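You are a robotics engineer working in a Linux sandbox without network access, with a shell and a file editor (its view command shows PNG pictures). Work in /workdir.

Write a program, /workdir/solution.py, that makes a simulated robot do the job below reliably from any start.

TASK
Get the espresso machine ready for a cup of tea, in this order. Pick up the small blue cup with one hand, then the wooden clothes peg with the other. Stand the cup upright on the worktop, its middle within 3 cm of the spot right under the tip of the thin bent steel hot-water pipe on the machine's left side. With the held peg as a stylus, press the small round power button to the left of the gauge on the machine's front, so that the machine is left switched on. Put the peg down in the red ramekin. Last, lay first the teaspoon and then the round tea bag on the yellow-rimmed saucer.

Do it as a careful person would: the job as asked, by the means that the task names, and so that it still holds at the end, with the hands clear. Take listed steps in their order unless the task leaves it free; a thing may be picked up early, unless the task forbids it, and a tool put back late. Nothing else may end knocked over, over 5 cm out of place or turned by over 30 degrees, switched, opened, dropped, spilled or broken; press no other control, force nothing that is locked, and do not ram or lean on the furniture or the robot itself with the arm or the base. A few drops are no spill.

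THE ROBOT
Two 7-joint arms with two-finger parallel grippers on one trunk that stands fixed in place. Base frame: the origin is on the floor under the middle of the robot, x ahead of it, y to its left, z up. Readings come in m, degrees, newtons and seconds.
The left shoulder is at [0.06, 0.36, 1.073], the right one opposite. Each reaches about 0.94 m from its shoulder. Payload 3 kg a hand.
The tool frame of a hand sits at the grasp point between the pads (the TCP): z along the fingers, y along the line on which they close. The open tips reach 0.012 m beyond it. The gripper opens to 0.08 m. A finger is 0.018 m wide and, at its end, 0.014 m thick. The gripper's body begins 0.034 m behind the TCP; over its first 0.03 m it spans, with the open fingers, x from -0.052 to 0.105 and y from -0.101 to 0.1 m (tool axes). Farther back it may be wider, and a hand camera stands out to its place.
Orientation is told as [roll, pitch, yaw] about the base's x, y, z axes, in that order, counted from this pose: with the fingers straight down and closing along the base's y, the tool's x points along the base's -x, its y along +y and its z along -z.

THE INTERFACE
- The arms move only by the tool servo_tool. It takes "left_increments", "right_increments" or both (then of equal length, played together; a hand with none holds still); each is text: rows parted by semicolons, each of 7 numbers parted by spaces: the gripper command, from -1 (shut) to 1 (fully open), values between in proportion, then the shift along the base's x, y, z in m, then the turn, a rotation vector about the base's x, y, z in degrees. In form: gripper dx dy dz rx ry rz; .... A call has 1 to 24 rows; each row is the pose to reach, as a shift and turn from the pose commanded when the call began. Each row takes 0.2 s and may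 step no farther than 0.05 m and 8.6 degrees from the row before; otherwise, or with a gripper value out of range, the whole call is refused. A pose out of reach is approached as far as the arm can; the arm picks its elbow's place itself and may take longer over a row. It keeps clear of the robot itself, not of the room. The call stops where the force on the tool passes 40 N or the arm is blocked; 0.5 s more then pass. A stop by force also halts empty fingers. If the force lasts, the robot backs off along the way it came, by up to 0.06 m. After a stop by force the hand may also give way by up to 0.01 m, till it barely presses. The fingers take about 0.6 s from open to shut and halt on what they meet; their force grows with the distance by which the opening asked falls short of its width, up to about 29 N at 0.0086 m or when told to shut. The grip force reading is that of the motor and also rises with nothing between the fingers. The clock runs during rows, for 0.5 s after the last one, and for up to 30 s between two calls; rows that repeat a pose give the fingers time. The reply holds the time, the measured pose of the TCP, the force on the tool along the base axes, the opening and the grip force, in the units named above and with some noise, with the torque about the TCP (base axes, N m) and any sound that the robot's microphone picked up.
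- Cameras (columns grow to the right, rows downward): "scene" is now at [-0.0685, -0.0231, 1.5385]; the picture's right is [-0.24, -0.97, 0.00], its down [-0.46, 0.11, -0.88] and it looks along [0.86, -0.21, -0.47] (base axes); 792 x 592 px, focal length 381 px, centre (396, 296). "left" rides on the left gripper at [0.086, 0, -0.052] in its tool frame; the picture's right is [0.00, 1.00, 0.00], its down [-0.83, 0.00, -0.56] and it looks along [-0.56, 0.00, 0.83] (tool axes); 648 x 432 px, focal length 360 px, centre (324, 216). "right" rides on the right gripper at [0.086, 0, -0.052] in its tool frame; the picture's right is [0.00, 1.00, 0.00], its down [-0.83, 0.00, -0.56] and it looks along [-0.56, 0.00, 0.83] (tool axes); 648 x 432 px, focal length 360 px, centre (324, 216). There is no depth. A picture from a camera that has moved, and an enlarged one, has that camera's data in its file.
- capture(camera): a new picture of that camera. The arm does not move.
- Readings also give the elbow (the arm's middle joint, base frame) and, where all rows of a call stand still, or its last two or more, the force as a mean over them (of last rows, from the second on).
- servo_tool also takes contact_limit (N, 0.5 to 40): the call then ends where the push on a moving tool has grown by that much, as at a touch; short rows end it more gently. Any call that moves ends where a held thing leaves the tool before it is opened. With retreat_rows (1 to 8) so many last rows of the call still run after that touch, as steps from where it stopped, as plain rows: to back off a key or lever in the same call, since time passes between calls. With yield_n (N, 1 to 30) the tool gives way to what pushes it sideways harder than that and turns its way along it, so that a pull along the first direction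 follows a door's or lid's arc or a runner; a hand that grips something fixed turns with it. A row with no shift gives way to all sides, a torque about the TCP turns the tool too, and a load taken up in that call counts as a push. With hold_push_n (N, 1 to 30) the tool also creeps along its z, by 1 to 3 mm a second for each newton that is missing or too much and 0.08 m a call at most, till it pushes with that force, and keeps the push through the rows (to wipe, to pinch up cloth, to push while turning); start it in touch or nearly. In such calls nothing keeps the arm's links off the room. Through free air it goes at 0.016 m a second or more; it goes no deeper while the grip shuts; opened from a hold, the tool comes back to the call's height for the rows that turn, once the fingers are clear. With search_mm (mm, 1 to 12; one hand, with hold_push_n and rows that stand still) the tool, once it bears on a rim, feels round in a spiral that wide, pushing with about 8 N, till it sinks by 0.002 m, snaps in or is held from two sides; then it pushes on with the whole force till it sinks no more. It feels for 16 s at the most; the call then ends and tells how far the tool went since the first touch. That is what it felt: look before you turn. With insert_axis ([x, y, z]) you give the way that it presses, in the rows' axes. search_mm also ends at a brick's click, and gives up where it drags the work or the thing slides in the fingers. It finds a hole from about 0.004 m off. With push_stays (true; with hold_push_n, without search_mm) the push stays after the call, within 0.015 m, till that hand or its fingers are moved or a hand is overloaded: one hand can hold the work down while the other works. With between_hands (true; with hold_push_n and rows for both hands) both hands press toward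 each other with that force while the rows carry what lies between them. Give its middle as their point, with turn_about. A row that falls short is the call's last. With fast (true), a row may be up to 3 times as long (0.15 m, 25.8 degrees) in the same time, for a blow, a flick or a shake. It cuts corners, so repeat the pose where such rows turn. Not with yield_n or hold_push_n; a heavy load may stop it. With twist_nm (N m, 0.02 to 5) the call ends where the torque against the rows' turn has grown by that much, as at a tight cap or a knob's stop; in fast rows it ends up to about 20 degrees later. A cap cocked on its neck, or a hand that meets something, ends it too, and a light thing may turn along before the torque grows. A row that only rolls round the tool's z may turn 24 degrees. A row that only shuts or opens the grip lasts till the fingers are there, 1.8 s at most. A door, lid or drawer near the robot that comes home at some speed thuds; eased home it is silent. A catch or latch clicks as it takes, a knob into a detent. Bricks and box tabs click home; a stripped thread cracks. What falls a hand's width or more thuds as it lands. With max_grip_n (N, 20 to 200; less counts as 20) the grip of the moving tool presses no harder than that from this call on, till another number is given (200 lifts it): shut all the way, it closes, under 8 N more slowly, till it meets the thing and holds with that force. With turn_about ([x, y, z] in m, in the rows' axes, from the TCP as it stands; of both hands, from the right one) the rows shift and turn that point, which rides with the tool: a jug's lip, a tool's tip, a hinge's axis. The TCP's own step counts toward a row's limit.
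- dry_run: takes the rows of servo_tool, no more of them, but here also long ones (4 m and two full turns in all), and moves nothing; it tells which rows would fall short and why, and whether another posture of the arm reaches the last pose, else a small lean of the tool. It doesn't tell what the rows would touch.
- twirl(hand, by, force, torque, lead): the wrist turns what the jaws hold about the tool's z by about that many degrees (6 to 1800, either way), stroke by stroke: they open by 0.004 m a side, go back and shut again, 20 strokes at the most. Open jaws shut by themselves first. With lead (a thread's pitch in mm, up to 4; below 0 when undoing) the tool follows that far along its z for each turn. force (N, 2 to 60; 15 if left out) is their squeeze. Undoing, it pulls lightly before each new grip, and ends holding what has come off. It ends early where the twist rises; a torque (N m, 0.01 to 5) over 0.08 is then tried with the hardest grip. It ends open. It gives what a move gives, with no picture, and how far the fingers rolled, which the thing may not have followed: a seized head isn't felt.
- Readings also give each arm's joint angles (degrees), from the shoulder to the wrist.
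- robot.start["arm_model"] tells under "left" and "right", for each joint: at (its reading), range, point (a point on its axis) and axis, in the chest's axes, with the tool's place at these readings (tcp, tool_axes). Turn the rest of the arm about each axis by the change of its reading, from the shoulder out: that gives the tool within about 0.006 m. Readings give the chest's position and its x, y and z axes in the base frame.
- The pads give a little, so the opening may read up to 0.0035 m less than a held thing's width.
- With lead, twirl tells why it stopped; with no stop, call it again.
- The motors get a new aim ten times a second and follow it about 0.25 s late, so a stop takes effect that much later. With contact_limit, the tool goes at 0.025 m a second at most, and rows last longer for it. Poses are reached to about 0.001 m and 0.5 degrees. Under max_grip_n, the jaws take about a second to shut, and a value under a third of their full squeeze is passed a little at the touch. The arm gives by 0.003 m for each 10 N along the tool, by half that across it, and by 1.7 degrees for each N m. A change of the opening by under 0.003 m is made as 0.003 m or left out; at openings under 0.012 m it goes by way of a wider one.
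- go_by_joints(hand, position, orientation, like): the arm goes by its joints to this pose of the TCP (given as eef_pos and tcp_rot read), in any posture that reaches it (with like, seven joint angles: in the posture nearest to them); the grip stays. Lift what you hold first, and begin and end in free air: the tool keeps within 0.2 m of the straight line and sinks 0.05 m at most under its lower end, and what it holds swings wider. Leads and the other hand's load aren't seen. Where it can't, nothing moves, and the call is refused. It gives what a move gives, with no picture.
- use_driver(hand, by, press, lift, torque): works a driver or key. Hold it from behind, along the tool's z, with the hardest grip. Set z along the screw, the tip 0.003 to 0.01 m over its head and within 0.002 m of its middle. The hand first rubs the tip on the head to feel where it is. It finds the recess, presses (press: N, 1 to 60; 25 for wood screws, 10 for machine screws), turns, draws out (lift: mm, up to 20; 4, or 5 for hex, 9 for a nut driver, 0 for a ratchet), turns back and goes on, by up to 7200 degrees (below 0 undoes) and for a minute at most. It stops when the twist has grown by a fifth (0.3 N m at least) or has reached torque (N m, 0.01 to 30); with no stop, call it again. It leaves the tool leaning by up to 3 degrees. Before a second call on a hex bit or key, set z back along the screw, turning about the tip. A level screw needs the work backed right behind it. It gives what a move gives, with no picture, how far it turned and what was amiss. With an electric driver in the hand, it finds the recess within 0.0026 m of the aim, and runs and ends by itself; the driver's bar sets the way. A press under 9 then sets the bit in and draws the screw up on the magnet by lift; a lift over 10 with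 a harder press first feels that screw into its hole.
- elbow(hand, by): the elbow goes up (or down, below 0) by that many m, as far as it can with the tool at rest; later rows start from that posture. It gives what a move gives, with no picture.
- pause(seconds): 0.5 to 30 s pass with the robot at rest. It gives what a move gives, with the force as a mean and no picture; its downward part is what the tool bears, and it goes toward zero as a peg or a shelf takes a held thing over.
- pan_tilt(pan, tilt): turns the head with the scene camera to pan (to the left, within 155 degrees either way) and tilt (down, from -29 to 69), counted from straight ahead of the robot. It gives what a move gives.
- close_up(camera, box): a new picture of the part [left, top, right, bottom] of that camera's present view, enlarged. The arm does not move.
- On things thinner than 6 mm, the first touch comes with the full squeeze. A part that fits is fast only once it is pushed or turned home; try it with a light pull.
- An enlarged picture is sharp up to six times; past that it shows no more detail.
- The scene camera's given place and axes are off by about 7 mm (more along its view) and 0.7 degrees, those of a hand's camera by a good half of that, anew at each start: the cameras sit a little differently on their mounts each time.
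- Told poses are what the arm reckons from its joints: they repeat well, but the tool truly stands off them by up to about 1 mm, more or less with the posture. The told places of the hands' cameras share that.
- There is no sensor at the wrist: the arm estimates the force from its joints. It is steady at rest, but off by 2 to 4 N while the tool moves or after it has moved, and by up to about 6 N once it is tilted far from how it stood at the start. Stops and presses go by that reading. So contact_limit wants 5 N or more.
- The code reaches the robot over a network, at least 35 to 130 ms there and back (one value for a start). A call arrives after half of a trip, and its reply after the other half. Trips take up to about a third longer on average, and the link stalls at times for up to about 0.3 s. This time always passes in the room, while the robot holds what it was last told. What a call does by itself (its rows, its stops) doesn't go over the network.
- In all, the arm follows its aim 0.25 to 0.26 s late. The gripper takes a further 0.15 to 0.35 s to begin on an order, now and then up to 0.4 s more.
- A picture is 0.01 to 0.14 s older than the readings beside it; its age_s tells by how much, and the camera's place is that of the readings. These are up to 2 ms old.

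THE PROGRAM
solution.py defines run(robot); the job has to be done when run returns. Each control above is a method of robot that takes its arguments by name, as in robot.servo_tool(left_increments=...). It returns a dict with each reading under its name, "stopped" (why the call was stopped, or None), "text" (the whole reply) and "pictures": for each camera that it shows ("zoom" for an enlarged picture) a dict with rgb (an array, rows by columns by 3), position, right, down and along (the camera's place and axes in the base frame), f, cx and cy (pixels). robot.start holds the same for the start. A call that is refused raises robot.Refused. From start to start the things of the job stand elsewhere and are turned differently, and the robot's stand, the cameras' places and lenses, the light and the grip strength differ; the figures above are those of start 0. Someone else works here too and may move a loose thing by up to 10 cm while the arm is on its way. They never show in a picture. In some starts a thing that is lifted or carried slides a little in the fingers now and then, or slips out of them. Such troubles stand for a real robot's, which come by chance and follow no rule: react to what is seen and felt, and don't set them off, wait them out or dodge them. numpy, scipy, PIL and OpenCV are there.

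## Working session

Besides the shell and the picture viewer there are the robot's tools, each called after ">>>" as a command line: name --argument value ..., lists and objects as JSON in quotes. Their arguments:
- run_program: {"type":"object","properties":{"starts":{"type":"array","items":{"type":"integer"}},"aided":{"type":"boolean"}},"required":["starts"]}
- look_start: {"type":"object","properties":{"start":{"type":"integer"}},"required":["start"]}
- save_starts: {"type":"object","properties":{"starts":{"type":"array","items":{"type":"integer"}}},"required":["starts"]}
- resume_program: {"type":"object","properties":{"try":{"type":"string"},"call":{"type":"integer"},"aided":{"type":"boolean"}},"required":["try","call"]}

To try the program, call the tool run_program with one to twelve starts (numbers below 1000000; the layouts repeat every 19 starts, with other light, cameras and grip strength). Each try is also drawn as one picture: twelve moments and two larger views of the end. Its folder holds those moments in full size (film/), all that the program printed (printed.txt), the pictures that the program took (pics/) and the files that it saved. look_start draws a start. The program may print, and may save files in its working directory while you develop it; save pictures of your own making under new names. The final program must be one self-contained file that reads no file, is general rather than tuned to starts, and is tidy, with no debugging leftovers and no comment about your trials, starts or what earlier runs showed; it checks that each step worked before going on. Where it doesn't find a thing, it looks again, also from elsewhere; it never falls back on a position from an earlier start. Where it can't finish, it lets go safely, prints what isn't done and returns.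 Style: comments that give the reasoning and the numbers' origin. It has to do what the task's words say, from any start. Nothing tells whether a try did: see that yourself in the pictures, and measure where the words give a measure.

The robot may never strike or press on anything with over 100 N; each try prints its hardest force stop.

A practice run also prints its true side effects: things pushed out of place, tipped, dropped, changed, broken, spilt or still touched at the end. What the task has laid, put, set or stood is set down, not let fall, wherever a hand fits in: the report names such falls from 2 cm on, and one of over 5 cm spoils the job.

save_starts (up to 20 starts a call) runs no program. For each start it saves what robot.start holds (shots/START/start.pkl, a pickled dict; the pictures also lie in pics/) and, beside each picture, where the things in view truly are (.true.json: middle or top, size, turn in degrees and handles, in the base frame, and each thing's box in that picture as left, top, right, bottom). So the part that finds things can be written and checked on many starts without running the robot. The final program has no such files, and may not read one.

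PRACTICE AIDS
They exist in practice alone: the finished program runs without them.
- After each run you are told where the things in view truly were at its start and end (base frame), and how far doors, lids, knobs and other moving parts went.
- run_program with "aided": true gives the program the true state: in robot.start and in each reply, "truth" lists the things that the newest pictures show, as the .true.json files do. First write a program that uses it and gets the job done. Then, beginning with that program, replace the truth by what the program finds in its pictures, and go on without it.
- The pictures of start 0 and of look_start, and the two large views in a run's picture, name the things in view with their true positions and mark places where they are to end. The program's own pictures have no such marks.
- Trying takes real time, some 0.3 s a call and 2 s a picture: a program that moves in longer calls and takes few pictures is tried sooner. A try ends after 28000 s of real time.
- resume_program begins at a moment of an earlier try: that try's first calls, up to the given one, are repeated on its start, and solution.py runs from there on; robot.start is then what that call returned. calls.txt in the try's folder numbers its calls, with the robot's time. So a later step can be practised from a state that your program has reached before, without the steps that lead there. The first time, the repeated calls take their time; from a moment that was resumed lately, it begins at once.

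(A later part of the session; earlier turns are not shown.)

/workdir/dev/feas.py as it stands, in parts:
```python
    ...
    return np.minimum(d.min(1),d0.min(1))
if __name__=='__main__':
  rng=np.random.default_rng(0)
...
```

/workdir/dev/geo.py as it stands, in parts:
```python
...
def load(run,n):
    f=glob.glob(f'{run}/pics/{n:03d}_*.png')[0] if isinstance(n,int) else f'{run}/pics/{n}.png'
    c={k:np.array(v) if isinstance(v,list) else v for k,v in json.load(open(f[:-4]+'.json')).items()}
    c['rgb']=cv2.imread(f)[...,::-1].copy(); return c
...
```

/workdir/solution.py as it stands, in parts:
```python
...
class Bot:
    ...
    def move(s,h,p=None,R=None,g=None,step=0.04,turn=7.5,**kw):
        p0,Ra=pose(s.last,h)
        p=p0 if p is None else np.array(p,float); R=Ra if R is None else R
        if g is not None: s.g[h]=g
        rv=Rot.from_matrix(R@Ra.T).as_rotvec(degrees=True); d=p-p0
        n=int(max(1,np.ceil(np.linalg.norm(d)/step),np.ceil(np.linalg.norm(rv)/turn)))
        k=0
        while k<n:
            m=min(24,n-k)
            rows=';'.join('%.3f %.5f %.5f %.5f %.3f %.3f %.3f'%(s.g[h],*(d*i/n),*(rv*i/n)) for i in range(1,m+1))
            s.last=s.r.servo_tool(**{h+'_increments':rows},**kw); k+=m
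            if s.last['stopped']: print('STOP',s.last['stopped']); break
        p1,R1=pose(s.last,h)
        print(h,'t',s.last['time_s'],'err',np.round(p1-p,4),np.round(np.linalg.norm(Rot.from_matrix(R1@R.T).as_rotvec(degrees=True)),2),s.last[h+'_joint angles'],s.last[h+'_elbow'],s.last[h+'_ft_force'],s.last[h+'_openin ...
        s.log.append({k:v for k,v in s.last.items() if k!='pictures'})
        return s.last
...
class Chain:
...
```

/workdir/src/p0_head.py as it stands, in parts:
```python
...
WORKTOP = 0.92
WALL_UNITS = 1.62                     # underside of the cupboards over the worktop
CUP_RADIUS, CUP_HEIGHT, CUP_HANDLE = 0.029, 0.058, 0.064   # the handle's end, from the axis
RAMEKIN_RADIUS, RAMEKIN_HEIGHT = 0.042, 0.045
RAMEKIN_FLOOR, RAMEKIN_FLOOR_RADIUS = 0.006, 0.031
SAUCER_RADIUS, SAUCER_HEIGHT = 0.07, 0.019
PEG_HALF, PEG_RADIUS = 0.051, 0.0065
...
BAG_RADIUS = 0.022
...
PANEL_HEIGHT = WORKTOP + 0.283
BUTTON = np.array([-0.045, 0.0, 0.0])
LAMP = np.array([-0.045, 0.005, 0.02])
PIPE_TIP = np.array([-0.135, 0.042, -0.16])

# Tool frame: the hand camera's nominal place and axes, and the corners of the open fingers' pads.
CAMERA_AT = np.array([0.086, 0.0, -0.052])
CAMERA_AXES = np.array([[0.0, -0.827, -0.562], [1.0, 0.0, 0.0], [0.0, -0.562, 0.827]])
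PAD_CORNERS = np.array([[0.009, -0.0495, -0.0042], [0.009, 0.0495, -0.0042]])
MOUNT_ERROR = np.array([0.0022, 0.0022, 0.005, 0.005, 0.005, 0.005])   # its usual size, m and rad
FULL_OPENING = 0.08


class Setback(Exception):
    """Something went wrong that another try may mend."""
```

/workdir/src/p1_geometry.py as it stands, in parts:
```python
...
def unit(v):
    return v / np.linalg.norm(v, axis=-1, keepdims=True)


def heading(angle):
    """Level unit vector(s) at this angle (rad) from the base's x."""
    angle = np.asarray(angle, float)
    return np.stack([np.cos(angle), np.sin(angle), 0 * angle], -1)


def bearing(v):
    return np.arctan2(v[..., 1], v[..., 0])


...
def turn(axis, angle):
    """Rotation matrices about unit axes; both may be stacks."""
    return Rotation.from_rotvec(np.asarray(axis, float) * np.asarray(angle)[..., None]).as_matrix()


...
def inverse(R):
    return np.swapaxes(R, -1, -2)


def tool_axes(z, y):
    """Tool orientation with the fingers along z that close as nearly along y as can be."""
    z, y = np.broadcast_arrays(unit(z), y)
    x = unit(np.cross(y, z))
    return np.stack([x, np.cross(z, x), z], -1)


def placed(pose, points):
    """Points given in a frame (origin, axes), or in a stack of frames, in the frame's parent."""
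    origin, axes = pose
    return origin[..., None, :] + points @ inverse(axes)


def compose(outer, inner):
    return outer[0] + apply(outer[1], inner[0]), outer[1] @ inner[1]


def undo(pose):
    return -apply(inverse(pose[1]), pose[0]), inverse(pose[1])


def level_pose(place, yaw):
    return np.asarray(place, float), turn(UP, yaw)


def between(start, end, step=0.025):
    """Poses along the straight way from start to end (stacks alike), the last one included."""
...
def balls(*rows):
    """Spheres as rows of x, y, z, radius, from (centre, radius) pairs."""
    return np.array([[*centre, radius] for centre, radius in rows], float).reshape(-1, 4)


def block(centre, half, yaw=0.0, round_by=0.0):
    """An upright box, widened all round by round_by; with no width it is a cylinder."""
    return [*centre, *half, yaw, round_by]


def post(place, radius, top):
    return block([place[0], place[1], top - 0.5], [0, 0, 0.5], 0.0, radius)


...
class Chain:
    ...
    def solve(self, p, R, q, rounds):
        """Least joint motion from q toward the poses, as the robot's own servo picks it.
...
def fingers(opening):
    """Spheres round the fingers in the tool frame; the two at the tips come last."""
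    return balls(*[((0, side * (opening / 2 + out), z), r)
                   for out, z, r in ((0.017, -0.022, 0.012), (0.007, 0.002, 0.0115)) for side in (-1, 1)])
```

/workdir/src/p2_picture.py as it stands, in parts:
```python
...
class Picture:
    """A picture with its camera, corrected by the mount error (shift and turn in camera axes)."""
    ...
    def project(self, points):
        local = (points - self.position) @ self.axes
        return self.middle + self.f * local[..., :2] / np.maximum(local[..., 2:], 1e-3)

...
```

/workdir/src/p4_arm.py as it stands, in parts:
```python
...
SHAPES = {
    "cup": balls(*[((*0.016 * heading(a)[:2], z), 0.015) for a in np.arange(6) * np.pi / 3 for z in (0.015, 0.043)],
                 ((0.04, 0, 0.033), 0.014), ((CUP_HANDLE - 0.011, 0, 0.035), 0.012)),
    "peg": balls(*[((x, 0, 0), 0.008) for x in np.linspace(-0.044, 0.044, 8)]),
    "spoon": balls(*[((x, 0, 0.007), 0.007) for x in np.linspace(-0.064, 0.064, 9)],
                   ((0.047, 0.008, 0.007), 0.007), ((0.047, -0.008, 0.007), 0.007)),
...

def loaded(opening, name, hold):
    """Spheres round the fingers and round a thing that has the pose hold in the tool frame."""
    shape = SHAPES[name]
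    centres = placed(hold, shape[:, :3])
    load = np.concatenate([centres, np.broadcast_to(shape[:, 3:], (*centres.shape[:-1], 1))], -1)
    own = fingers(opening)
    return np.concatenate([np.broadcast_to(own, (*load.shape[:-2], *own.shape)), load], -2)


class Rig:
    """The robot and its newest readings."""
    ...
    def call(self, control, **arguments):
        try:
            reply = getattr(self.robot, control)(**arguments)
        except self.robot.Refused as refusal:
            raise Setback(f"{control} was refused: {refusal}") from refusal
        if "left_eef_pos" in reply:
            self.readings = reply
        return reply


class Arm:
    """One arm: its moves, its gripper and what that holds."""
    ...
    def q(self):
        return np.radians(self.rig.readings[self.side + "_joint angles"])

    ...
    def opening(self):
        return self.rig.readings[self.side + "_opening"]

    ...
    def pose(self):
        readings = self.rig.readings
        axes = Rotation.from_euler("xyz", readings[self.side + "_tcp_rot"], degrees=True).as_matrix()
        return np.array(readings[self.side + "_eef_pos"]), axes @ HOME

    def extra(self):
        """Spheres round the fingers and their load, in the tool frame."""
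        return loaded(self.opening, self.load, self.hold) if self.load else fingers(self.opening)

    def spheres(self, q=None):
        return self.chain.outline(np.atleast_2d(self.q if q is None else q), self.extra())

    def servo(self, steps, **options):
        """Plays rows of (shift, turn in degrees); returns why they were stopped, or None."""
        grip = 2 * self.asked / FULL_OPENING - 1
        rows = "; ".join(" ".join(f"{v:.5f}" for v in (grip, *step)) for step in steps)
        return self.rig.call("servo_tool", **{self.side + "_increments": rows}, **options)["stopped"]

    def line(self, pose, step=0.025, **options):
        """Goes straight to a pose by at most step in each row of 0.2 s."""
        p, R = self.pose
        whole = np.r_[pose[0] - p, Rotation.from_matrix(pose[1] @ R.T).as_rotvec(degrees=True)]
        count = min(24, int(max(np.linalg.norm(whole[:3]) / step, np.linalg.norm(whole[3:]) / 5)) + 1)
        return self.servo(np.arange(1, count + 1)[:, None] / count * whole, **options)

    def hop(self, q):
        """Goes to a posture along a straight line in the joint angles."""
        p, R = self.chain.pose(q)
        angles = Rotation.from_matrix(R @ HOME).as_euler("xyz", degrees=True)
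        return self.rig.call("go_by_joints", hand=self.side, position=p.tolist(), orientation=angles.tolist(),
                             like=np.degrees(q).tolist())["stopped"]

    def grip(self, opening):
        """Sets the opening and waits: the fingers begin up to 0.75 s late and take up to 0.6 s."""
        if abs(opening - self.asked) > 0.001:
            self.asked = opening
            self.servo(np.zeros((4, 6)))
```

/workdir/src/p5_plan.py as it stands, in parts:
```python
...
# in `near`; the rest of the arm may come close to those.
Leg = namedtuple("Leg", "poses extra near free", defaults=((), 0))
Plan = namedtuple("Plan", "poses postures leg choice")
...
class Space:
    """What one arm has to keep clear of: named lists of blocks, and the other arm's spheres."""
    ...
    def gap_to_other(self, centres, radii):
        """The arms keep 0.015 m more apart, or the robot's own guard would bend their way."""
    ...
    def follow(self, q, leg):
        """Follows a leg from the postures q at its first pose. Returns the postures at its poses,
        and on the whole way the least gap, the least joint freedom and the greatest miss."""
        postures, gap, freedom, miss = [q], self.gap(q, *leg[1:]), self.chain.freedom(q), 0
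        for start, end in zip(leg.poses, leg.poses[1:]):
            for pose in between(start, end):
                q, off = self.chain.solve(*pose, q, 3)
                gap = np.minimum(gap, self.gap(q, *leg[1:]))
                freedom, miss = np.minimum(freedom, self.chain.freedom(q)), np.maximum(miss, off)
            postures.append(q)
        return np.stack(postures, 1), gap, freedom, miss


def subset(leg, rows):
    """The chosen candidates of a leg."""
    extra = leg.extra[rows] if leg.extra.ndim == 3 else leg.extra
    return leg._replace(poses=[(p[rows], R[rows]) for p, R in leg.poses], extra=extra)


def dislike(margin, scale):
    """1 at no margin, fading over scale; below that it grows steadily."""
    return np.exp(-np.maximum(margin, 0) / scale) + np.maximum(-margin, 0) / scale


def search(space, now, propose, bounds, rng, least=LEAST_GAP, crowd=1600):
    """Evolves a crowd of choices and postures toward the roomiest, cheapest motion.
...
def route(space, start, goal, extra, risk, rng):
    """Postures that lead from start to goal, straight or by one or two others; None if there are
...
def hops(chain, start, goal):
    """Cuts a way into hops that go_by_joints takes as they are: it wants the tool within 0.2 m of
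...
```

View /workdir/dev/m1.png

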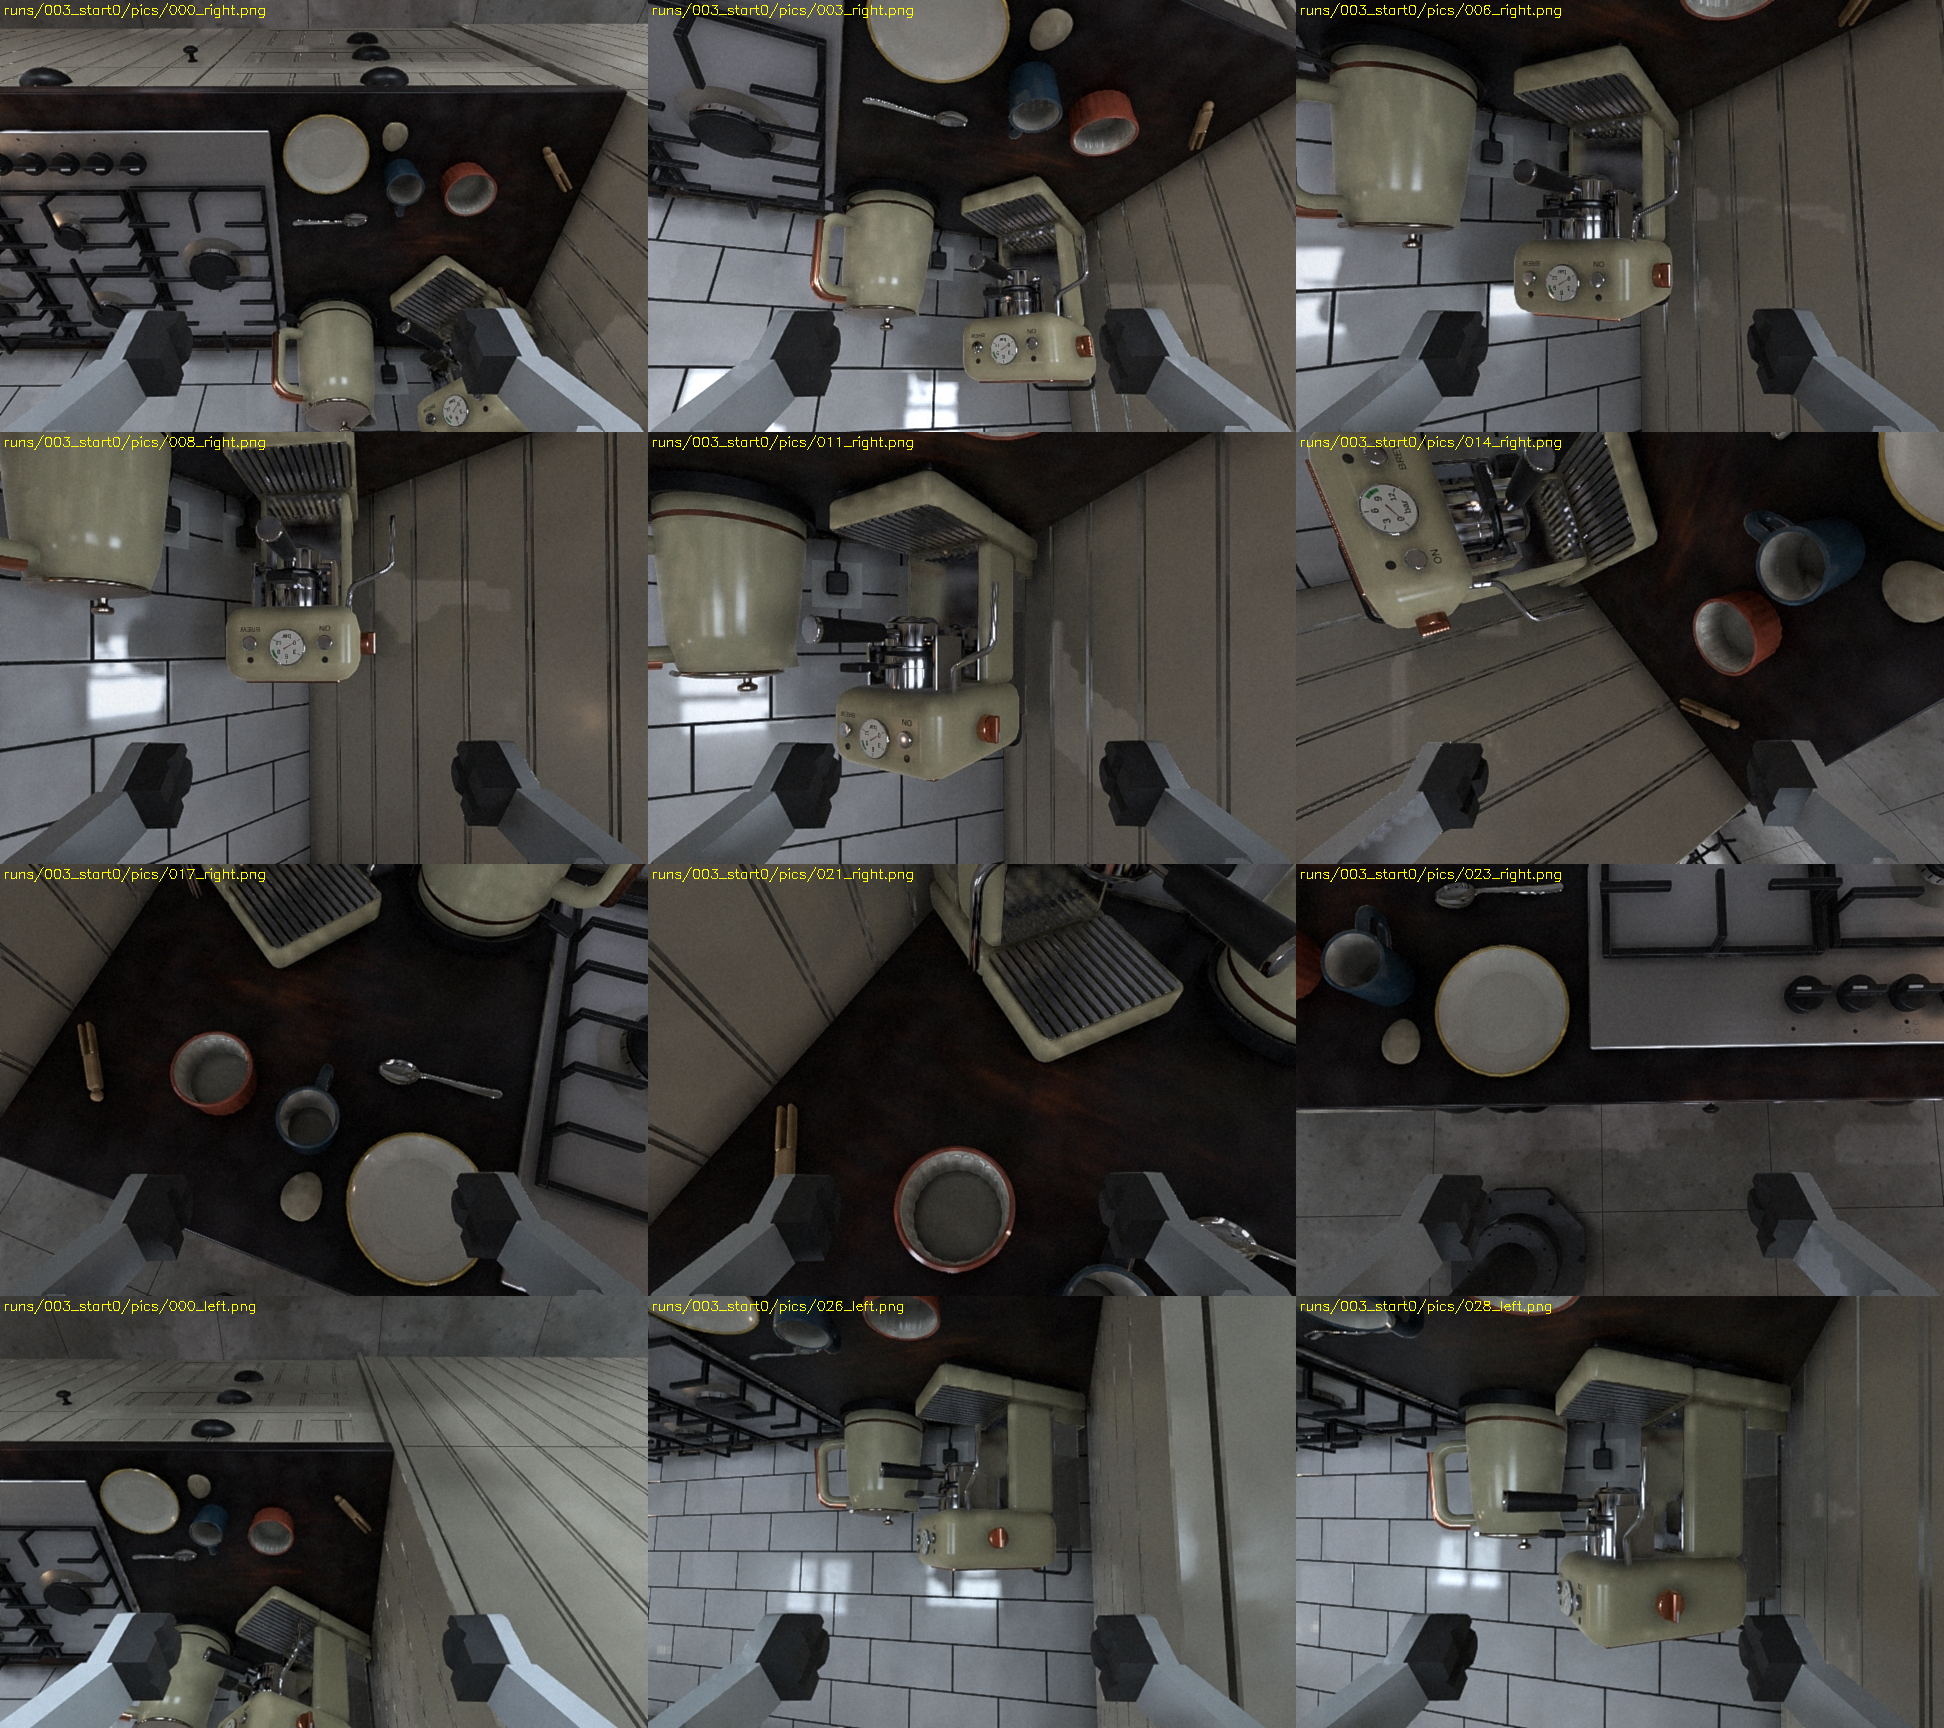

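```bash
cd /workdir; cat > src/p6_room.py <<'E'
# ---------------------------------------------------------------- the room and the motions in it

class Room:
    """What is known of the room: the worktop's edges, the machine's pose and the loose things'."""

    def __init__(self, front, wall, hob):
        self.front, self.wall, self.hob = front, wall, hob
        self.machine = None
        self.things = {}

    def blocks(self):
        known = {
            "worktop": [block([self.front + 1, 0, WORKTOP - 0.5], [1, 2, 0.5])],
            "fittings": [
                block([self.front + 1, self.wall + 1, 1], [1, 1, 2]),              # tall cabinet
                block([self.front + 1.27, 0, WALL_UNITS + 0.5], [1, 2, 0.5]),
                block([self.front + 1.05, self.hob - 1, WORKTOP], [1, 1, 0.05]),   # hob and grates
                block([self.front + 1.42, 0, WORKTOP], [1, 2, 0.26]),              # kettle, at the back
                post([-0.08, 0], 0.15, 1.65)],                                     # the robot's trunk
        }
        if self.machine is None:
            known["machine"] = [block([self.front + 1.22, 0, WORKTOP], [1, 2, 0.35])]
        else:
            yaw = bearing(self.machine[1][:, 0])
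            for name, parts in MACHINE_PARTS.items():
                known[name] = [block(placed(self.machine, (low + high)[None] / 2)[0], (high - low) / 2, yaw)
                               for low, high in np.array(parts).reshape(-1, 3, 2).transpose(0, 2, 1)]
        for name, pose in self.things.items():
            known[name] = outline_of(name, pose)
        return known

    def risk(self, places):
        """How much harm a fall from these places would do: more from high up, and near the edges."""
        inside = np.minimum(places[..., 0] - self.front, places[..., 1] - self.hob)
        return (places[..., 2] - WORKTOP) / 0.05 + 6 * dislike(inside - 0.03, 0.04)

    @property
    def spot(self):
        """The place on the worktop under the pipe's tip."""
        return np.r_[placed(self.machine, PIPE_TIP[None])[0, :2], WORKTOP]


def outline_of(name, pose):
    """Blocks round a loose thing."""
    place, yaw = pose[0], bearing(pose[1][:, 0])
    if name == "ramekin":
        return [post(place, RAMEKIN_RADIUS, WORKTOP + RAMEKIN_HEIGHT)]
    if name == "saucer":
        return [post(place, SAUCER_RADIUS, WORKTOP + SAUCER_HEIGHT)]
    if name == "tea bag":
        return [post(place, BAG_RADIUS, place[2] + 0.012)]
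    if name == "cup":
        return [post(place, CUP_RADIUS, WORKTOP + CUP_HEIGHT),
                block(place + heading(yaw) * CUP_HANDLE / 2, [CUP_HANDLE / 2, 0.006, CUP_HEIGHT], yaw)]
    shape = SHAPES[name]
    centres = shape[:, :3] @ pose[1].T @ turn(UP, yaw)
    low, high = (centres - shape[:, 3:]).min(0), (centres + shape[:, 3:]).max(0)
    return [block(place + turn(UP, yaw) @ (low + high) / 2, (high - low) / 2, yaw)]


def choices(*bounds):
    """Marks a motion with the ranges of its free choices. A motion takes the room, the hold (the
    thing's pose in the tool frame) where there is one, and arrays of choices; it gives a leg and a cost."""
    def mark(motion):
        motion.bounds = list(bounds)
        return motion
    return mark


ANY_WAY, EITHER = (-np.pi, np.pi), (-1, 1)


def column(values):
    return np.asarray(values)[..., None]


def sign(values):
    return np.where(values < 0, -1.0, 1.0)


def shifted(pose, *shifts):
    """The pose, and the poses reached from it by one shift after another."""
    poses = [pose]
    for shift in shifts:
        poses.append((poses[-1][0] + shift, pose[1]))
    return poses


def leaning(azimuth, tilt, lean, flip):
    """Tool axes: the fingers tilt from straight down toward the azimuth and close across it, and
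    the hand leans to one side. flip puts the camera before or behind the fingers."""
    ahead = heading(azimuth)
    z = ahead * column(np.sin(tilt)) - UP * column(np.cos(tilt))
    return turn(ahead, lean) @ tool_axes(z, np.cross(UP, ahead) * column(sign(flip)))


def pinch(name, point, R, opening):
    """The leg to a flat thing: the fingertips' lowest corner ends 0.0015 m over what it lies on."""
    depth = np.abs(R[:, 2]) @ [0.009, opening / 2 + 0.014, 0.012]
    p = point - 0.007 * R[:, :, 2]
    p[:, 2] = point[..., 2] + 0.0015 + depth
    return Leg(shifted((p, R), 0.025 * UP, -0.055 * R[:, :, 2]), fingers(opening), ("worktop", name), 2, opening)


@choices((-1.2, 1.6), (0.2, 1.4), (0.034, 0.052), EITHER, (0, 1))
def grip_cup(room, azimuth, tilt, height, flip, steep):
    """Across the cup's body, with the handle well clear of the fingers."""
    place, axes = room.things["cup"]
    R = leaning(azimuth, tilt, 0 * tilt, flip)
    way = unit(column(steep) * UP - column(1 - steep) * R[:, :, 2])
    leg = Leg(shifted((place + column(height) * UP, R), 0.08 * way), fingers(FULL_OPENING),
              ("worktop", "cup"), 0, FULL_OPENING)
    return leg, 20 * (height - 0.034) + 5 * np.maximum(np.abs(R[:, :, 1] @ axes[:, 0]) - 0.65, 0)


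@choices(EITHER, (0.014, 0.034), (-0.2, 0.75), (-0.09, 0.09), EITHER)
def grip_peg(room, end, offset, tilt, lean, flip):
    """Near one end, so that the other stands out as the stylus; the round head is the better one.
    The less the fingers tilt, the longer is the line along which they hold."""
    place, axes = room.things["peg"]
    azimuth = bearing(axes[:, 0]) + np.pi * (end < 0)
    point = place - PEG_RADIUS * UP - column(offset) * heading(azimuth)
    return pinch("peg", point, leaning(azimuth, tilt, lean, flip), 0.03), 0.2 * (end < 0) + tilt ** 2 + 6 * np.abs(lean)


@choices((-0.022, -0.006), (-0.8, 0.8), (-0.12, 0.12), EITHER)
def grip_spoon(room, along, tilt, lean, flip):
    """By the handle, near the spoon's balance."""
    place, axes = room.things["spoon"]
    R = leaning(bearing(axes[:, 0]) + 0 * tilt, tilt, lean, flip)
    return pinch("spoon", place + column(along) * axes[:, 0], R, 0.028), tilt ** 2 + 6 * np.abs(lean) - 10 * along


@choices(ANY_WAY, (-0.5, 0.5))
def grip_bag(room, azimuth, tilt):
    return pinch("tea bag", room.things["tea bag"][0], leaning(azimuth, tilt, 0 * tilt, 1 + 0 * tilt), 0.06), 2 * tilt ** 2


def setting(name, hold, goal, opening, near, *shifts):
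    """The leg that brings a held thing to the pose goal, with room for the fingers to open."""
    poses = shifted(compose(goal, undo(hold)), *shifts)
    return Leg(poses, loaded(opening, name, hold), near, len(SHAPES[name]) + 2, opening)


@choices(ANY_WAY, (0, 0.008), (0.1, 1.2))
def stand_cup(room, hold, yaw, short, slope):
    """With its handle, the cup's middle lies 0.02 m off its axis; halfway between the two goes on
    the spot. The cup may stay a little short of it where the hand needs the room."""
    axes = turn(UP, yaw)
    back = -heading(bearing((axes @ inverse(hold[1]))[:, :, 2]))
    place = room.spot - 0.01 * axes[:, :, 0] + column(short) * back
    way = back * column(np.cos(slope)) + UP * column(np.sin(slope))
    return setting("cup", hold, (place, axes), FULL_OPENING, ("worktop",), 0.015 * UP, 0.065 * way), 60 * short


def stylus(hold):
    """+1 where the peg's head is the end that stands out of the fingers, -1 where its fork is."""
    return sign(np.einsum("...i,...i", hold[0], hold[1][..., 0]))


def pointing(hold, tip, way, roll):
    """The pose of a held peg whose free end lies at tip and points along way."""
    x = way * column(stylus(hold))
    return tip - PEG_HALF * way, turn(x, roll) @ tool_axes(x, UP)[..., [2, 0, 1]]


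@choices((-0.5, 0.5), (-0.5, 0.5), ANY_WAY)
def press_button(room, hold, aside, down, roll):
    """The tip goes along the button's axis, from 0.03 m before it to 0.004 m past its face. The
    peg points as nearly that way as can be, lest it swivel in the fingers."""
    across, inward, _ = room.machine[1].T
    way = unit(inward + column(aside) * across - column(down) * UP)
    goal = pointing(hold, placed(room.machine, BUTTON[None])[0] + 0.004 * inward, way, roll)
    leg = setting("peg", hold, goal, 2 * PEG_RADIUS, ("panel",), -0.034 * inward)
    return leg._replace(free=len(SHAPES["peg"])), 5 * (aside ** 2 + down ** 2)


@choices(ANY_WAY, (0.6, 1.0), ANY_WAY)
def stow_peg(room, hold, azimuth, slope, roll):
    """The peg is longer than the ramekin is wide, so it goes in aslant, its free end just over the
    far side of the floor. Let go, it sinks on the rim: by 0.017 m from the steepest slope."""
    way = heading(azimuth) * column(np.cos(slope)) - UP * column(np.sin(slope))
    tip = room.things["ramekin"][0] + (RAMEKIN_FLOOR_RADIUS - 0.009) * heading(azimuth) + (RAMEKIN_FLOOR + 0.006) * UP
    leg = setting("peg", hold, pointing(hold, tip, way, roll), 0.03, ("ramekin",), 0.055 * UP - 0.015 * heading(azimuth))
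    return leg._replace(free=len(SHAPES["peg"])), 2 * (slope - 0.6)


@choices(ANY_WAY, EITHER)
def lay_spoon(room, hold, yaw, side):
    """To one side of the saucer, which leaves the other to the tea bag, with the bowl well inside."""
    axes = turn(UP, yaw)
    place = room.things["saucer"][0] + 0.018 * column(sign(side)) * axes[:, :, 1] - 0.012 * axes[:, :, 0] + 0.016 * UP
    return setting("spoon", hold, (place, axes), 0.028, ("saucer", "worktop"), 0.07 * UP), 0


@choices(ANY_WAY, ANY_WAY, (0, 0.032))
def lay_bag(room, hold, yaw, azimuth, off):
    """As near the saucer's middle as the spoon allows."""
    place = room.things["saucer"][0] + column(off) * heading(azimuth) + 0.012 * UP
    return setting("tea bag", hold, (place, turn(UP, yaw)), 0.055, ("saucer", "worktop"), 0.07 * UP), 20 * off


GRIPS = {"cup": grip_cup, "peg": grip_peg, "spoon": grip_spoon, "tea bag": grip_bag}
E
cat > src/p7_job.py <<'E'
# ---------------------------------------------------------------- the job

PARKED = np.radians([0, -50, 0, 120, 0, 110, 0])    # folded beside the head, far from the worktop
GUARD = 8       # N: a push that ends a close approach; the force reading itself strays by up to 4
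TRIES = 5


class Hands:
    """Moves both arms through the room."""

    def __init__(self, robot):
        self.rig = Rig(robot)
        self.left, self.right = Arm(self.rig, "left"), Arm(self.rig, "right")
        self.rng = np.random.default_rng(0)
        self.room = None

    def other(self, arm):
        return self.left if arm is self.right else self.right

    def space(self, arm, postures=None):
        """The room with the other arm in it, as it stands or in all the given postures."""
        return Space(arm.chain, self.room.blocks(), self.other(arm).spheres(postures))

    def check(self, stopped=None):
        """After a move: the loads must still be in the fingers, and nothing was in the way."""
        for arm in (self.left, self.right):
            if arm.load and not arm.holds():
                name, arm.load = arm.load, None
                self.lost[name] = compose(arm.pose, arm.hold)[0]
                raise Setback(f"the {name} slipped out of the fingers")
        if stopped:
            raise Setback(f"a move was stopped: {stopped}")

    def risk(self, arm, q):
        if not arm.load:
            return np.zeros(len(q))
        return self.room.risk(compose(arm.chain.pose(q), arm.hold)[0]) * (3 if arm.load == "cup" else 1)

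    def go(self, arm, goal):
        if np.abs(goal - arm.q).max() < 0.02:
            return
        way = route(self.space(arm), arm.q, goal, arm.extra(), lambda q: self.risk(arm, q), self.rng)
        if way is None:
            raise Setback(f"the {arm.side} arm finds no free way")
        for posture in way:
            for q in hops(arm.chain, arm.q, posture):
                self.check(arm.hop(q))

    def park(self, arm):
        """The last joint stays as it is: that saves turning it."""
        if np.abs(arm.q - PARKED)[:6].max() > 0.15:
            self.go(arm, np.r_[PARKED[:6], np.clip(arm.q[6], -1.5, 1.5)])

    def give_way(self, arm, postures):
        """Takes an arm out of the way of the other's postures. A load stays over the worktop."""
        space = self.space(arm, postures)
        if space.gap_to_other(*arm.spheres())[0] > 0.02:
            return
        if not arm.load:
            return self.park(arm)
        room, axes = self.room, compose(arm.pose, arm.hold)[1]

        def propose(x, y, z, yaw, roll, pitch):
            thing = np.stack([x, y, z], -1), turn(UP, yaw) @ turn(np.stack([roll, pitch, 0 * roll], -1), 1.0) @ axes
            return [Leg([compose(thing, undo(arm.hold))], arm.extra())], 0.3 * room.risk(thing[0])
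        tip = (-0.05, 0.05) if arm.load == "cup" else (-1, 1)
        bounds = [(room.front - 0.05, room.front + 0.35), (room.hob, room.wall), (WORKTOP + 0.02, WORKTOP + 0.35),
                  ANY_WAY, tip, tip]
        self.go(arm, self.plan(arm, space, propose, bounds, "make room", least=0.012).postures[0])

    def plan(self, arm, space, propose, bounds, purpose, **options):
        for _ in range(3):
            plan = search(space, arm.q, propose, bounds, self.rng, **options)
            if plan:
                return plan
        raise Setback(f"the {arm.side} arm finds no way to {purpose}")

    def approach(self, arm, propose, bounds, purpose, look):
        """Goes to where a leg begins and calls look() there, since things may have been moved.
        Returns the leg as fitted to what was seen."""
        for _ in range(4):
            plan = self.plan(arm, Space(arm.chain, self.room.blocks()), propose, bounds, purpose)
            self.give_way(self.other(arm), np.r_[np.linspace(arm.q, plan.postures[-1], 8), plan.postures])
            if not arm.load:
                arm.grip(max(arm.asked, plan.leg.opening))
            self.go(arm, plan.postures[-1])
            look(plan)
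            leg = subset(propose(*column(plan.choice))[0][0], [0])
            q, off = arm.chain.solve(*leg.poses[0], plan.postures[:1], 8)
            _, gap, freedom, miss = Space(arm.chain, self.room.blocks()).follow(q, leg)
            leg = subset(leg, 0)
            if (gap[0] > 0.001 and freedom[0] > 0 and np.maximum(off, miss)[0] < 0.001
                    and len(between(arm.pose, leg.poses[-1])) < 3):
                return leg
        raise Setback(f"things keep moving as the {arm.side} hand comes to {purpose}")

    def enter(self, arm, poses):
        """Follows poses, given last to first, gently. Returns whether a touch ended it early."""
        for pose in poses[::-1]:
            if arm.line(pose, contact_limit=GUARD):
                self.check()
                return True
            self.check()
        return False

    def leave(self, arm, poses):
        for pose in poses:
            self.check(arm.line(pose, 0.015))


class Job(Hands):
    """The steps of the task. Each can be begun anew after a setback."""

    def __init__(self, robot):
        super().__init__(robot)
        self.lost = {}

    def aim(self, arm, target, distances, elevations, azimuths=(-1.0, 1.6), cost=None, postures=None):
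        """Brings a hand's camera to look at the target, with nothing in between."""
        sight = balls(*[(CAMERA_AT + d * CAMERA_AXES @ [0, -0.1, 1], 0.015) for d in np.arange(0.04, distances[0] - 0.07, 0.03)])

        def propose(azimuth, elevation, away, roll):
            along = heading(azimuth) * column(np.cos(elevation)) - UP * column(np.sin(elevation))
            # The target sits a little above the picture's middle, away from the fingers.
            camera = turn(along, roll) @ tool_axes(along, heading(azimuth)) @ turn([1, 0, 0], -0.1)
            R = camera @ CAMERA_AXES.T
            p = target - column(away) * along - R @ CAMERA_AT
            return [Leg([(p, R)], np.r_[sight, arm.extra()])], 3 * away + (cost(along) if cost else 0)
        bounds = [azimuths, elevations, distances, ANY_WAY]
        self.go(arm, self.plan(arm, self.space(arm, postures), propose, bounds, "get a view", least=0.012).postures[0])

    def take(self, arm, name, *uses):
        """Picks a thing up with a grip that suits the motions which are to follow."""
        if arm.load == name:
            return
        motions = [GRIPS[name], *uses]
        cuts = np.cumsum([len(motion.bounds) for motion in motions])

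        def propose(*choice):
            leg, cost = motions[0](self.room, *choice[:cuts[0]])
            legs, hold = [leg], compose(undo(leg.poses[0]), self.room.things[name])
            for use, first, last in zip(uses, cuts, cuts[1:]):
                leg, more = use(self.room, hold, *choice[first:last])
                legs, cost = legs + [leg], cost + more
            return legs, cost

        def look(plan):
            arm.grip(plan.leg.opening)
            self.confirm(arm, name)
        self.locate(name)
        leg = self.approach(arm, propose, sum((m.bounds for m in motions), []), f"take the {name}", look)
        blocked = self.enter(arm, leg.poses)
        if blocked and np.linalg.norm(arm.pose[0] - leg.poses[0][0]) > 0.003:
            self.leave(arm, leg.poses[1:])
            del self.room.things[name]
            raise Setback(f"the fingers met something on their way to the {name}")
        self.snap(arm, "grasp")
        arm.grip(SQUEEZE[name])
        arm.load, arm.hold = name, compose(undo(arm.pose), self.room.things.pop(name))
        if not arm.holds():
            arm.load = None
            arm.grip(leg.opening)
            self.leave(arm, leg.poses[1:])
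            raise Setback(f"the fingers missed the {name}")
        self.leave(arm, shifted(arm.pose, 0.02 * UP)[1:])
        self.snap(arm, "lifted")

    def bring(self, arm, motion, purpose, look):
        def propose(*choice):
            leg, cost = motion(self.room, arm.hold, *choice)
            return [leg], cost
        return self.approach(arm, propose, motion.bounds, purpose, look)

    def put(self, arm, motion, look, beyond=0.0):
        """Sets the load down: it may go beyond its place by that much to find the ground."""
        name = arm.load
        leg = self.bring(arm, motion, f"put the {name} down", look)
        p, R = leg.poses[0]
        if self.enter(arm, [(p - beyond * UP, R), *leg.poses[1:]]) and np.linalg.norm(arm.pose[0] - p) > 0.015:
            self.leave(arm, leg.poses[1:])
            raise Setback(f"the {name} met something on its way down")
        self.snap(arm, "down")
        self.room.things[name], arm.load = compose(arm.pose, arm.hold), None
        arm.grip(leg.opening)
        self.leave(arm, leg.poses[1:])

    def look_round(self):
        self.park(self.left)
        room = self.room
        self.aim(self.right, np.array([room.front + 0.36, room.wall - 0.27, PANEL_HEIGHT - 0.03]), (0.36, 0.45), (0.1, 0.4), (0.5, 0.9))
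        self.see_machine(self.right)

    def take_cup(self):
        self.take(self.right, "cup", stand_cup)

    def take_peg(self):
        self.take_cup()
        self.take(self.left, "peg", press_button, stow_peg)

    def place_cup(self):
        self.take_cup()
        self.put(self.right, stand_cup, lambda plan: self.snap(self.right, "cup at spot"), beyond=0.003)
        self.confirm(self.right, "cup")

    def switch_on(self):
        left, right, room = self.left, self.right, self.room
        self.take(left, "peg", press_button, stow_peg)

        def look(plan):
            inward, closing = room.machine[1][:, 1], left.pose[1][:, 1]
            self.aim(right, placed(room.machine, BUTTON[None])[0] - 0.01 * inward, (0.24, 0.4), (-0.1, 0.8),
                     bearing(inward) + np.array([-0.8, 0.8]), postures=plan.postures,
                     cost=lambda along: 6 * (np.maximum(0.75 - along @ inward, 0) + np.maximum(0.5 - np.abs(along @ closing), 0)))
            self.see_machine(right)
            self.see_peg()
        leg = self.bring(left, press_button, "press the button", look)
        self.leave(left, leg.poses[1:])
        inward = room.machine[1][:, 1]
        steps = np.r_[np.linspace(0.009, 0.036, 4), 0.026, 0.016][:, None] * np.r_[inward, 0, 0, 0]
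        print("PRESS", left.servo(steps, contact_limit=10, retreat_rows=2), self.rig.readings["text"])
        self.leave(left, leg.poses[1:])
        self.see_machine(right)
        self.see_peg()

    def put_peg_away(self):
        left, right, room = self.left, self.right, self.room
        self.take(left, "peg", stow_peg)
        self.locate("ramekin")

        def look(plan):
            self.aim(right, room.things["ramekin"][0] + 0.06 * UP, (0.26, 0.42), (0.5, 1.4), ANY_WAY, postures=plan.postures)
            self.confirm(right, "ramekin")
            self.see_peg()
        self.put(left, stow_peg, look)
        self.snap(right, "peg in ramekin")
        self.park(left)

    def lay(self, name, motion):
        self.locate("saucer")
        self.take(self.right, name, motion)
        self.put(self.right, motion, lambda plan: self.confirm(self.right, "saucer"))
        self.confirm(self.right, name)

    def finish(self):
        room = self.room
        self.aim(self.right, np.array([room.front + 0.16, (room.wall + room.hob) / 2, WORKTOP]), (0.42, 0.5), (1.1, 1.5), ANY_WAY)
        self.snap(self.right, "end")
        self.park(self.right)

    def run(self):
        self.begin()
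        steps = [("look round", self.look_round), ("take cup", self.take_cup), ("take peg", self.take_peg),
                 ("stand cup", self.place_cup), ("switch on", self.switch_on), ("peg away", self.put_peg_away),
                 ("spoon", lambda: self.lay("spoon", lay_spoon)), ("bag", lambda: self.lay("tea bag", lay_bag)),
                 ("finish", self.finish)]
        for name, step in steps:
            print("STEP", name, self.rig.readings["time_s"])
            for _ in range(TRIES):
                try:
                    step()
                    break
                except Setback as setback:
                    print(f"{name}: {setback}")
            else:
                print("NOT DONE", name)
                return


def run(robot):
    Job(robot).run()
E
python3 - <<'E'
import re
p='/workdir/src/p0_head.py'; s=open(p).read()
s=s.replace('''PIPE_TIP = np.array([-0.135, 0.042, -0.16])
''','''PIPE_TIP = np.array([-0.135, 0.042, -0.16])
MACHINE_PARTS = {                     # boxes as x, y and z ranges
    "panel": [(-0.08, 0.08, 0.005, 0.25, -0.045, 0.045)],
    "machine": [(-0.077, 0.077, 0.003, 0.3, -0.3, -0.245),       # drip tray
                (-0.077, 0.077, 0.12, 0.3, -0.3, 0.0),           # column
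                (-0.05, 0.05, 0.015, 0.12, -0.138, -0.04),       # brew group
                (-0.016, 0.03, -0.078, 0.02, -0.13, -0.066),     # its handle and lever
                (-0.107, -0.07, 0.065, 0.103, -0.018, 0.018),    # dial
                (-0.141, -0.129, 0.036, 0.048, -0.165, -0.093),  # pipe
                (-0.135, -0.07, 0.036, 0.05, -0.103, -0.043)],
}
''')
open(p,'w').write(s)
p='/workdir/src/p5_plan.py'; s=open(p).read()
s=s.replace('''Leg = namedtuple("Leg", "poses extra near free", defaults=((), 0))''','''Leg = namedtuple("Leg", "poses extra near free opening", defaults=((), 0, None))''')
s=s.replace("self.gap(q, *leg[1:])","self.gap(q, *leg[1:4])")
open(p,'w').write(s)
p='/workdir/src/p4_arm.py'; s=open(p).read()
s=s.replace('''def loaded(''','''# The opening asked to hold each thing, and the readings that tell that it is held.
SQUEEZE = {"cup": 0.0, "peg": 0.0, "spoon": 0.0, "tea bag": 0.0}
HELD = {"cup": (0.045, 0.064), "peg": (0.005, 0.018), "spoon": (0.0008, 0.016), "tea bag": (-1, 0.05)}


def loaded(''')
s=s.replace('''    def extra(self):''','''    def holds(self):
        low, high = HELD[self.load]
        return low < self.opening < high

    def extra(self):''')
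open(p,'w').write(s)
E
cat > dev/stub.py <<'E'

# ================= development stub: truth instead of detectors
import pickle, time
NAMES = {"cup": "espresso cup", "peg": "dolly peg", "spoon": "teaspoon", "tea bag": "tea bag", "saucer": "saucer", "ramekin": "ramekin"}
def true_pose(name, t):
    c = np.array(t["centre"]); yaw = np.radians(t.get("yaw", 0))
    if name == "peg": return level_pose(c, yaw + np.pi / 2)
    if name == "cup": c = c - 0.0195 * heading(yaw)
    z = t["foot_top_z"][0] if "foot_top_z" in t else max(WORKTOP, t["top_z"] - 0.011)
    return level_pose([c[0], c[1], z], yaw)
def truth_of(reply):
    t = reply["truth"]
    if isinstance(t, dict): t = t.get("things", t)
    return {x["name"]: x for x in t}
class Aided(Job):
    count = 0
    def absorb(self, reply):
        T = truth_of(reply); self.T = T
        for name, full in NAMES.items():
            if full in T and name not in (self.left.load, self.right.load):
                new = true_pose(name, T[full]); old = self.room.things.get(name)
                if old is not None and np.linalg.norm((old[0] - new[0])[:2]) > 0.004: print("   moved", name, old[0].round(3), new[0].round(3), T[full].get("tilt"))
                self.room.things[name] = new
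    def begin(self):
        T = truth_of(self.rig.readings)
        self.off = off = np.array(T["hot water spout spot"]["top"]) - [0.777, 0.066, 0.92]
        self.room = Room(0.495 + off[0], 0.235 + off[1], -0.315 + off[1])
        self.absorb(self.rig.readings)
    def snap(self, arm, tag, box=None):
        reply = self.rig.call("capture", camera=arm.side) if box is None else self.rig.call("close_up", camera=arm.side, box=box)
        self.absorb(reply)
        shot = reply["pictures"][arm.side if box is None else "zoom"]
        if SAVE:
            Aided.count += 1
            pickle.dump(dict(tag=tag, side=arm.side, shot=shot, truth=self.T, readings={k: v for k, v in self.rig.readings.items() if k not in ("pictures", "truth")},
                             loads={a.side: (a.load, a.hold) for a in (self.left, self.right)}), open(f"snap{Aided.count:02d}.pkl", "wb"))
            print("   snap", Aided.count, tag, arm.side, "open", self.left.opening, self.right.opening, "F", self.rig.readings[arm.side + "_ft_force"], self.rig.readings[arm.side + "_grip_force"],
                  *[(a.load, "exp", compose(a.pose, a.hold)[0].round(3), {k: v for k, v in self.T.get(NAMES[a.load], {}).items() if k in ("centre", "yaw", "tilt", "foot_top_z")}) for a in (self.left, self.right) if a.load])
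        return shot
    def locate(self, name):
        if name not in self.room.things:
            arm = self.right if not self.right.load else self.left
            self.aim(arm, np.r_[self.lost.get(name, np.array([0.65, -0.05]))[:2], WORKTOP], (0.3, 0.45), (0.9, 1.5), ANY_WAY)
            self.snap(arm, "locate " + name)
            if name not in self.room.things: raise Setback("not found " + name)
    def confirm(self, arm, name): self.snap(arm, "confirm " + name)
    def see_machine(self, arm):
        self.room.machine = level_pose(np.array([0.8575, -0.05, 1.203]) + self.off, np.radians(-38))
        shot = self.snap(arm, "machine")
        u, v = Picture(shot).project(placed(self.room.machine, BUTTON[None])[0]); h = 0.11 * shot["f"] / np.linalg.norm(shot["position"] - self.room.machine[0])
        self.snap(arm, "machine zoom", [int(max(0, u - 1.5 * h)), int(max(0, v - h)), int(min(648, u + 1.5 * h)), int(min(432, v + h))])
        print("   button", self.T.get("espresso power button"))
    def see_peg(self): self.snap(self.left, "peg own")
    def plan(self, arm, space, propose, bounds, purpose, **o):
        t = time.time(); plan = super().plan(arm, space, propose, bounds, purpose, **o)
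        gap = space.follow(plan.postures[:1], plan.leg._replace(poses=[(p[None], R[None]) for p, R in plan.poses]))[1]
        print("  plan", arm.side, purpose, plan.choice.round(3), "gap %.4f" % gap[0], "q", np.degrees(plan.postures[0]).round(), "%.1fs" % (time.time() - t))
        return plan
SAVE = True
def run(robot):
    np.set_printoptions(suppress=True, linewidth=200)
    Aided(robot).run()
E
cat > dev/fake.py <<'E'
# kinematic stand-in for the robot
import sys,pickle,json,glob,time
src=''.join(open(f).read()+'\n\n' for f in sorted(glob.glob('/workdir/src/p*.py')))+open('/workdir/dev/stub.py').read()
open('/tmp/all.py','w').write(src); exec(compile(src,'/tmp/all.py','exec')); SAVE=False
class Fake:
    class Refused(Exception): pass
    def __init__(s,n):
        s.start=st=pickle.load(open(f'/workdir/shots/{n}/start.pkl','rb')); T={}
        for c in ['scene','left','right']:
            for t in json.load(open(f'/workdir/shots/{n}/pics/000_{c}.true.json'))['things']: T[t['name']]=t
        st['truth']=list(T.values()); s.ch={h:Chain(st,h) for h in('left','right')}
        s.q={h:np.radians(st[h+'_joint angles']) for h in s.ch}; s.op={h:0.08 for h in s.ch}; s.t=0; s.hops=0
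    def reply(s):
        r=dict(stopped=None,text='',time_s=round(s.t,1))
        for h in s.ch:
            p,R=s.ch[h].pose(s.q[h]); r[h+'_eef_pos']=p; r[h+'_tcp_rot']=Rotation.from_matrix(R@HOME).as_euler('xyz',degrees=True); r[h+'_joint angles']=np.degrees(s.q[h]); r[h+'_opening']=s.op[h]; r[h+'_ft_force']=[0,0,0]; r[h+'_grip_force']=0
        return r
    def go_by_joints(s,hand,position,orientation,like):
        s.t+=0.8+np.abs(np.array(like)-np.degrees(s.q[hand])).max()/38; s.q[hand]=np.radians(like); s.hops+=1; return s.reply()
    def servo_tool(s,**k):
        for h in s.ch:
            if h+'_increments' in k:
                rows=np.array([r.split() for r in k[h+'_increments'].split(';')],float); p,R=s.ch[h].pose(s.q[h]); q=s.q[h][None]
                for r in rows: q,m=s.ch[h].solve((p+r[1:4])[None],(turn(np.radians(r[4:]),1.0)@R)[None],q,5); s.t+=0.2
                if m[0]>0.002: print('   SHORT',m)
                s.q[h]=q[0]; o=(rows[-1,0]+1)*0.04
                s.op[h]=o if o>0.02 else (s.op[h] if s.shut.get(h) else 0.056 if s.op[h]>0.07 else 0.01); s.shut[h]=o<=0.02
        return s.reply()
    shut={}
    def capture(s,camera,box=None):
        p,R=s.ch[camera].pose(s.q[camera]); A=R@CAMERA_AXES
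        sh=dict(rgb=np.zeros((432,648,3)),position=p+R@CAMERA_AT,right=A[:,0],down=A[:,1],along=A[:,2],f=360,cx=324,cy=216)
        return dict(pictures={camera:sh,'zoom':sh},truth=[])
    close_up=capture
if __name__=='__main__':
    for n in sys.argv[1:]:
        t=time.time(); print('=====',n); f=Fake(int(n)); run(f); print('hops',f.hops,'cpu %.0f'%(time.time()-t))
E
cat > dev/build.sh <<'E'
#!/bin/sh
cd /workdir; python3 - "$@" <<'P'
import glob,sys
s='\n\n'.join(open(f).read() for f in sorted(glob.glob('src/p*.py')))
for f in sys.argv[1:]: s+=open(f).read()
open('solution.py','w').write(s)
P
E
chmod +x dev/build.sh; OMP_NUM_THREADS=1 python3 dev/fake.py 0
```

```text
===== 0
STEP look round 0.0
look round: the right arm finds no way to get a view
look round: the right arm finds no way to get a view
look round: the right arm finds no way to get a view
look round: the right arm finds no way to get a view
look round: the right arm finds no way to get a view
NOT DONE look round
hops 1 cpu 8
```

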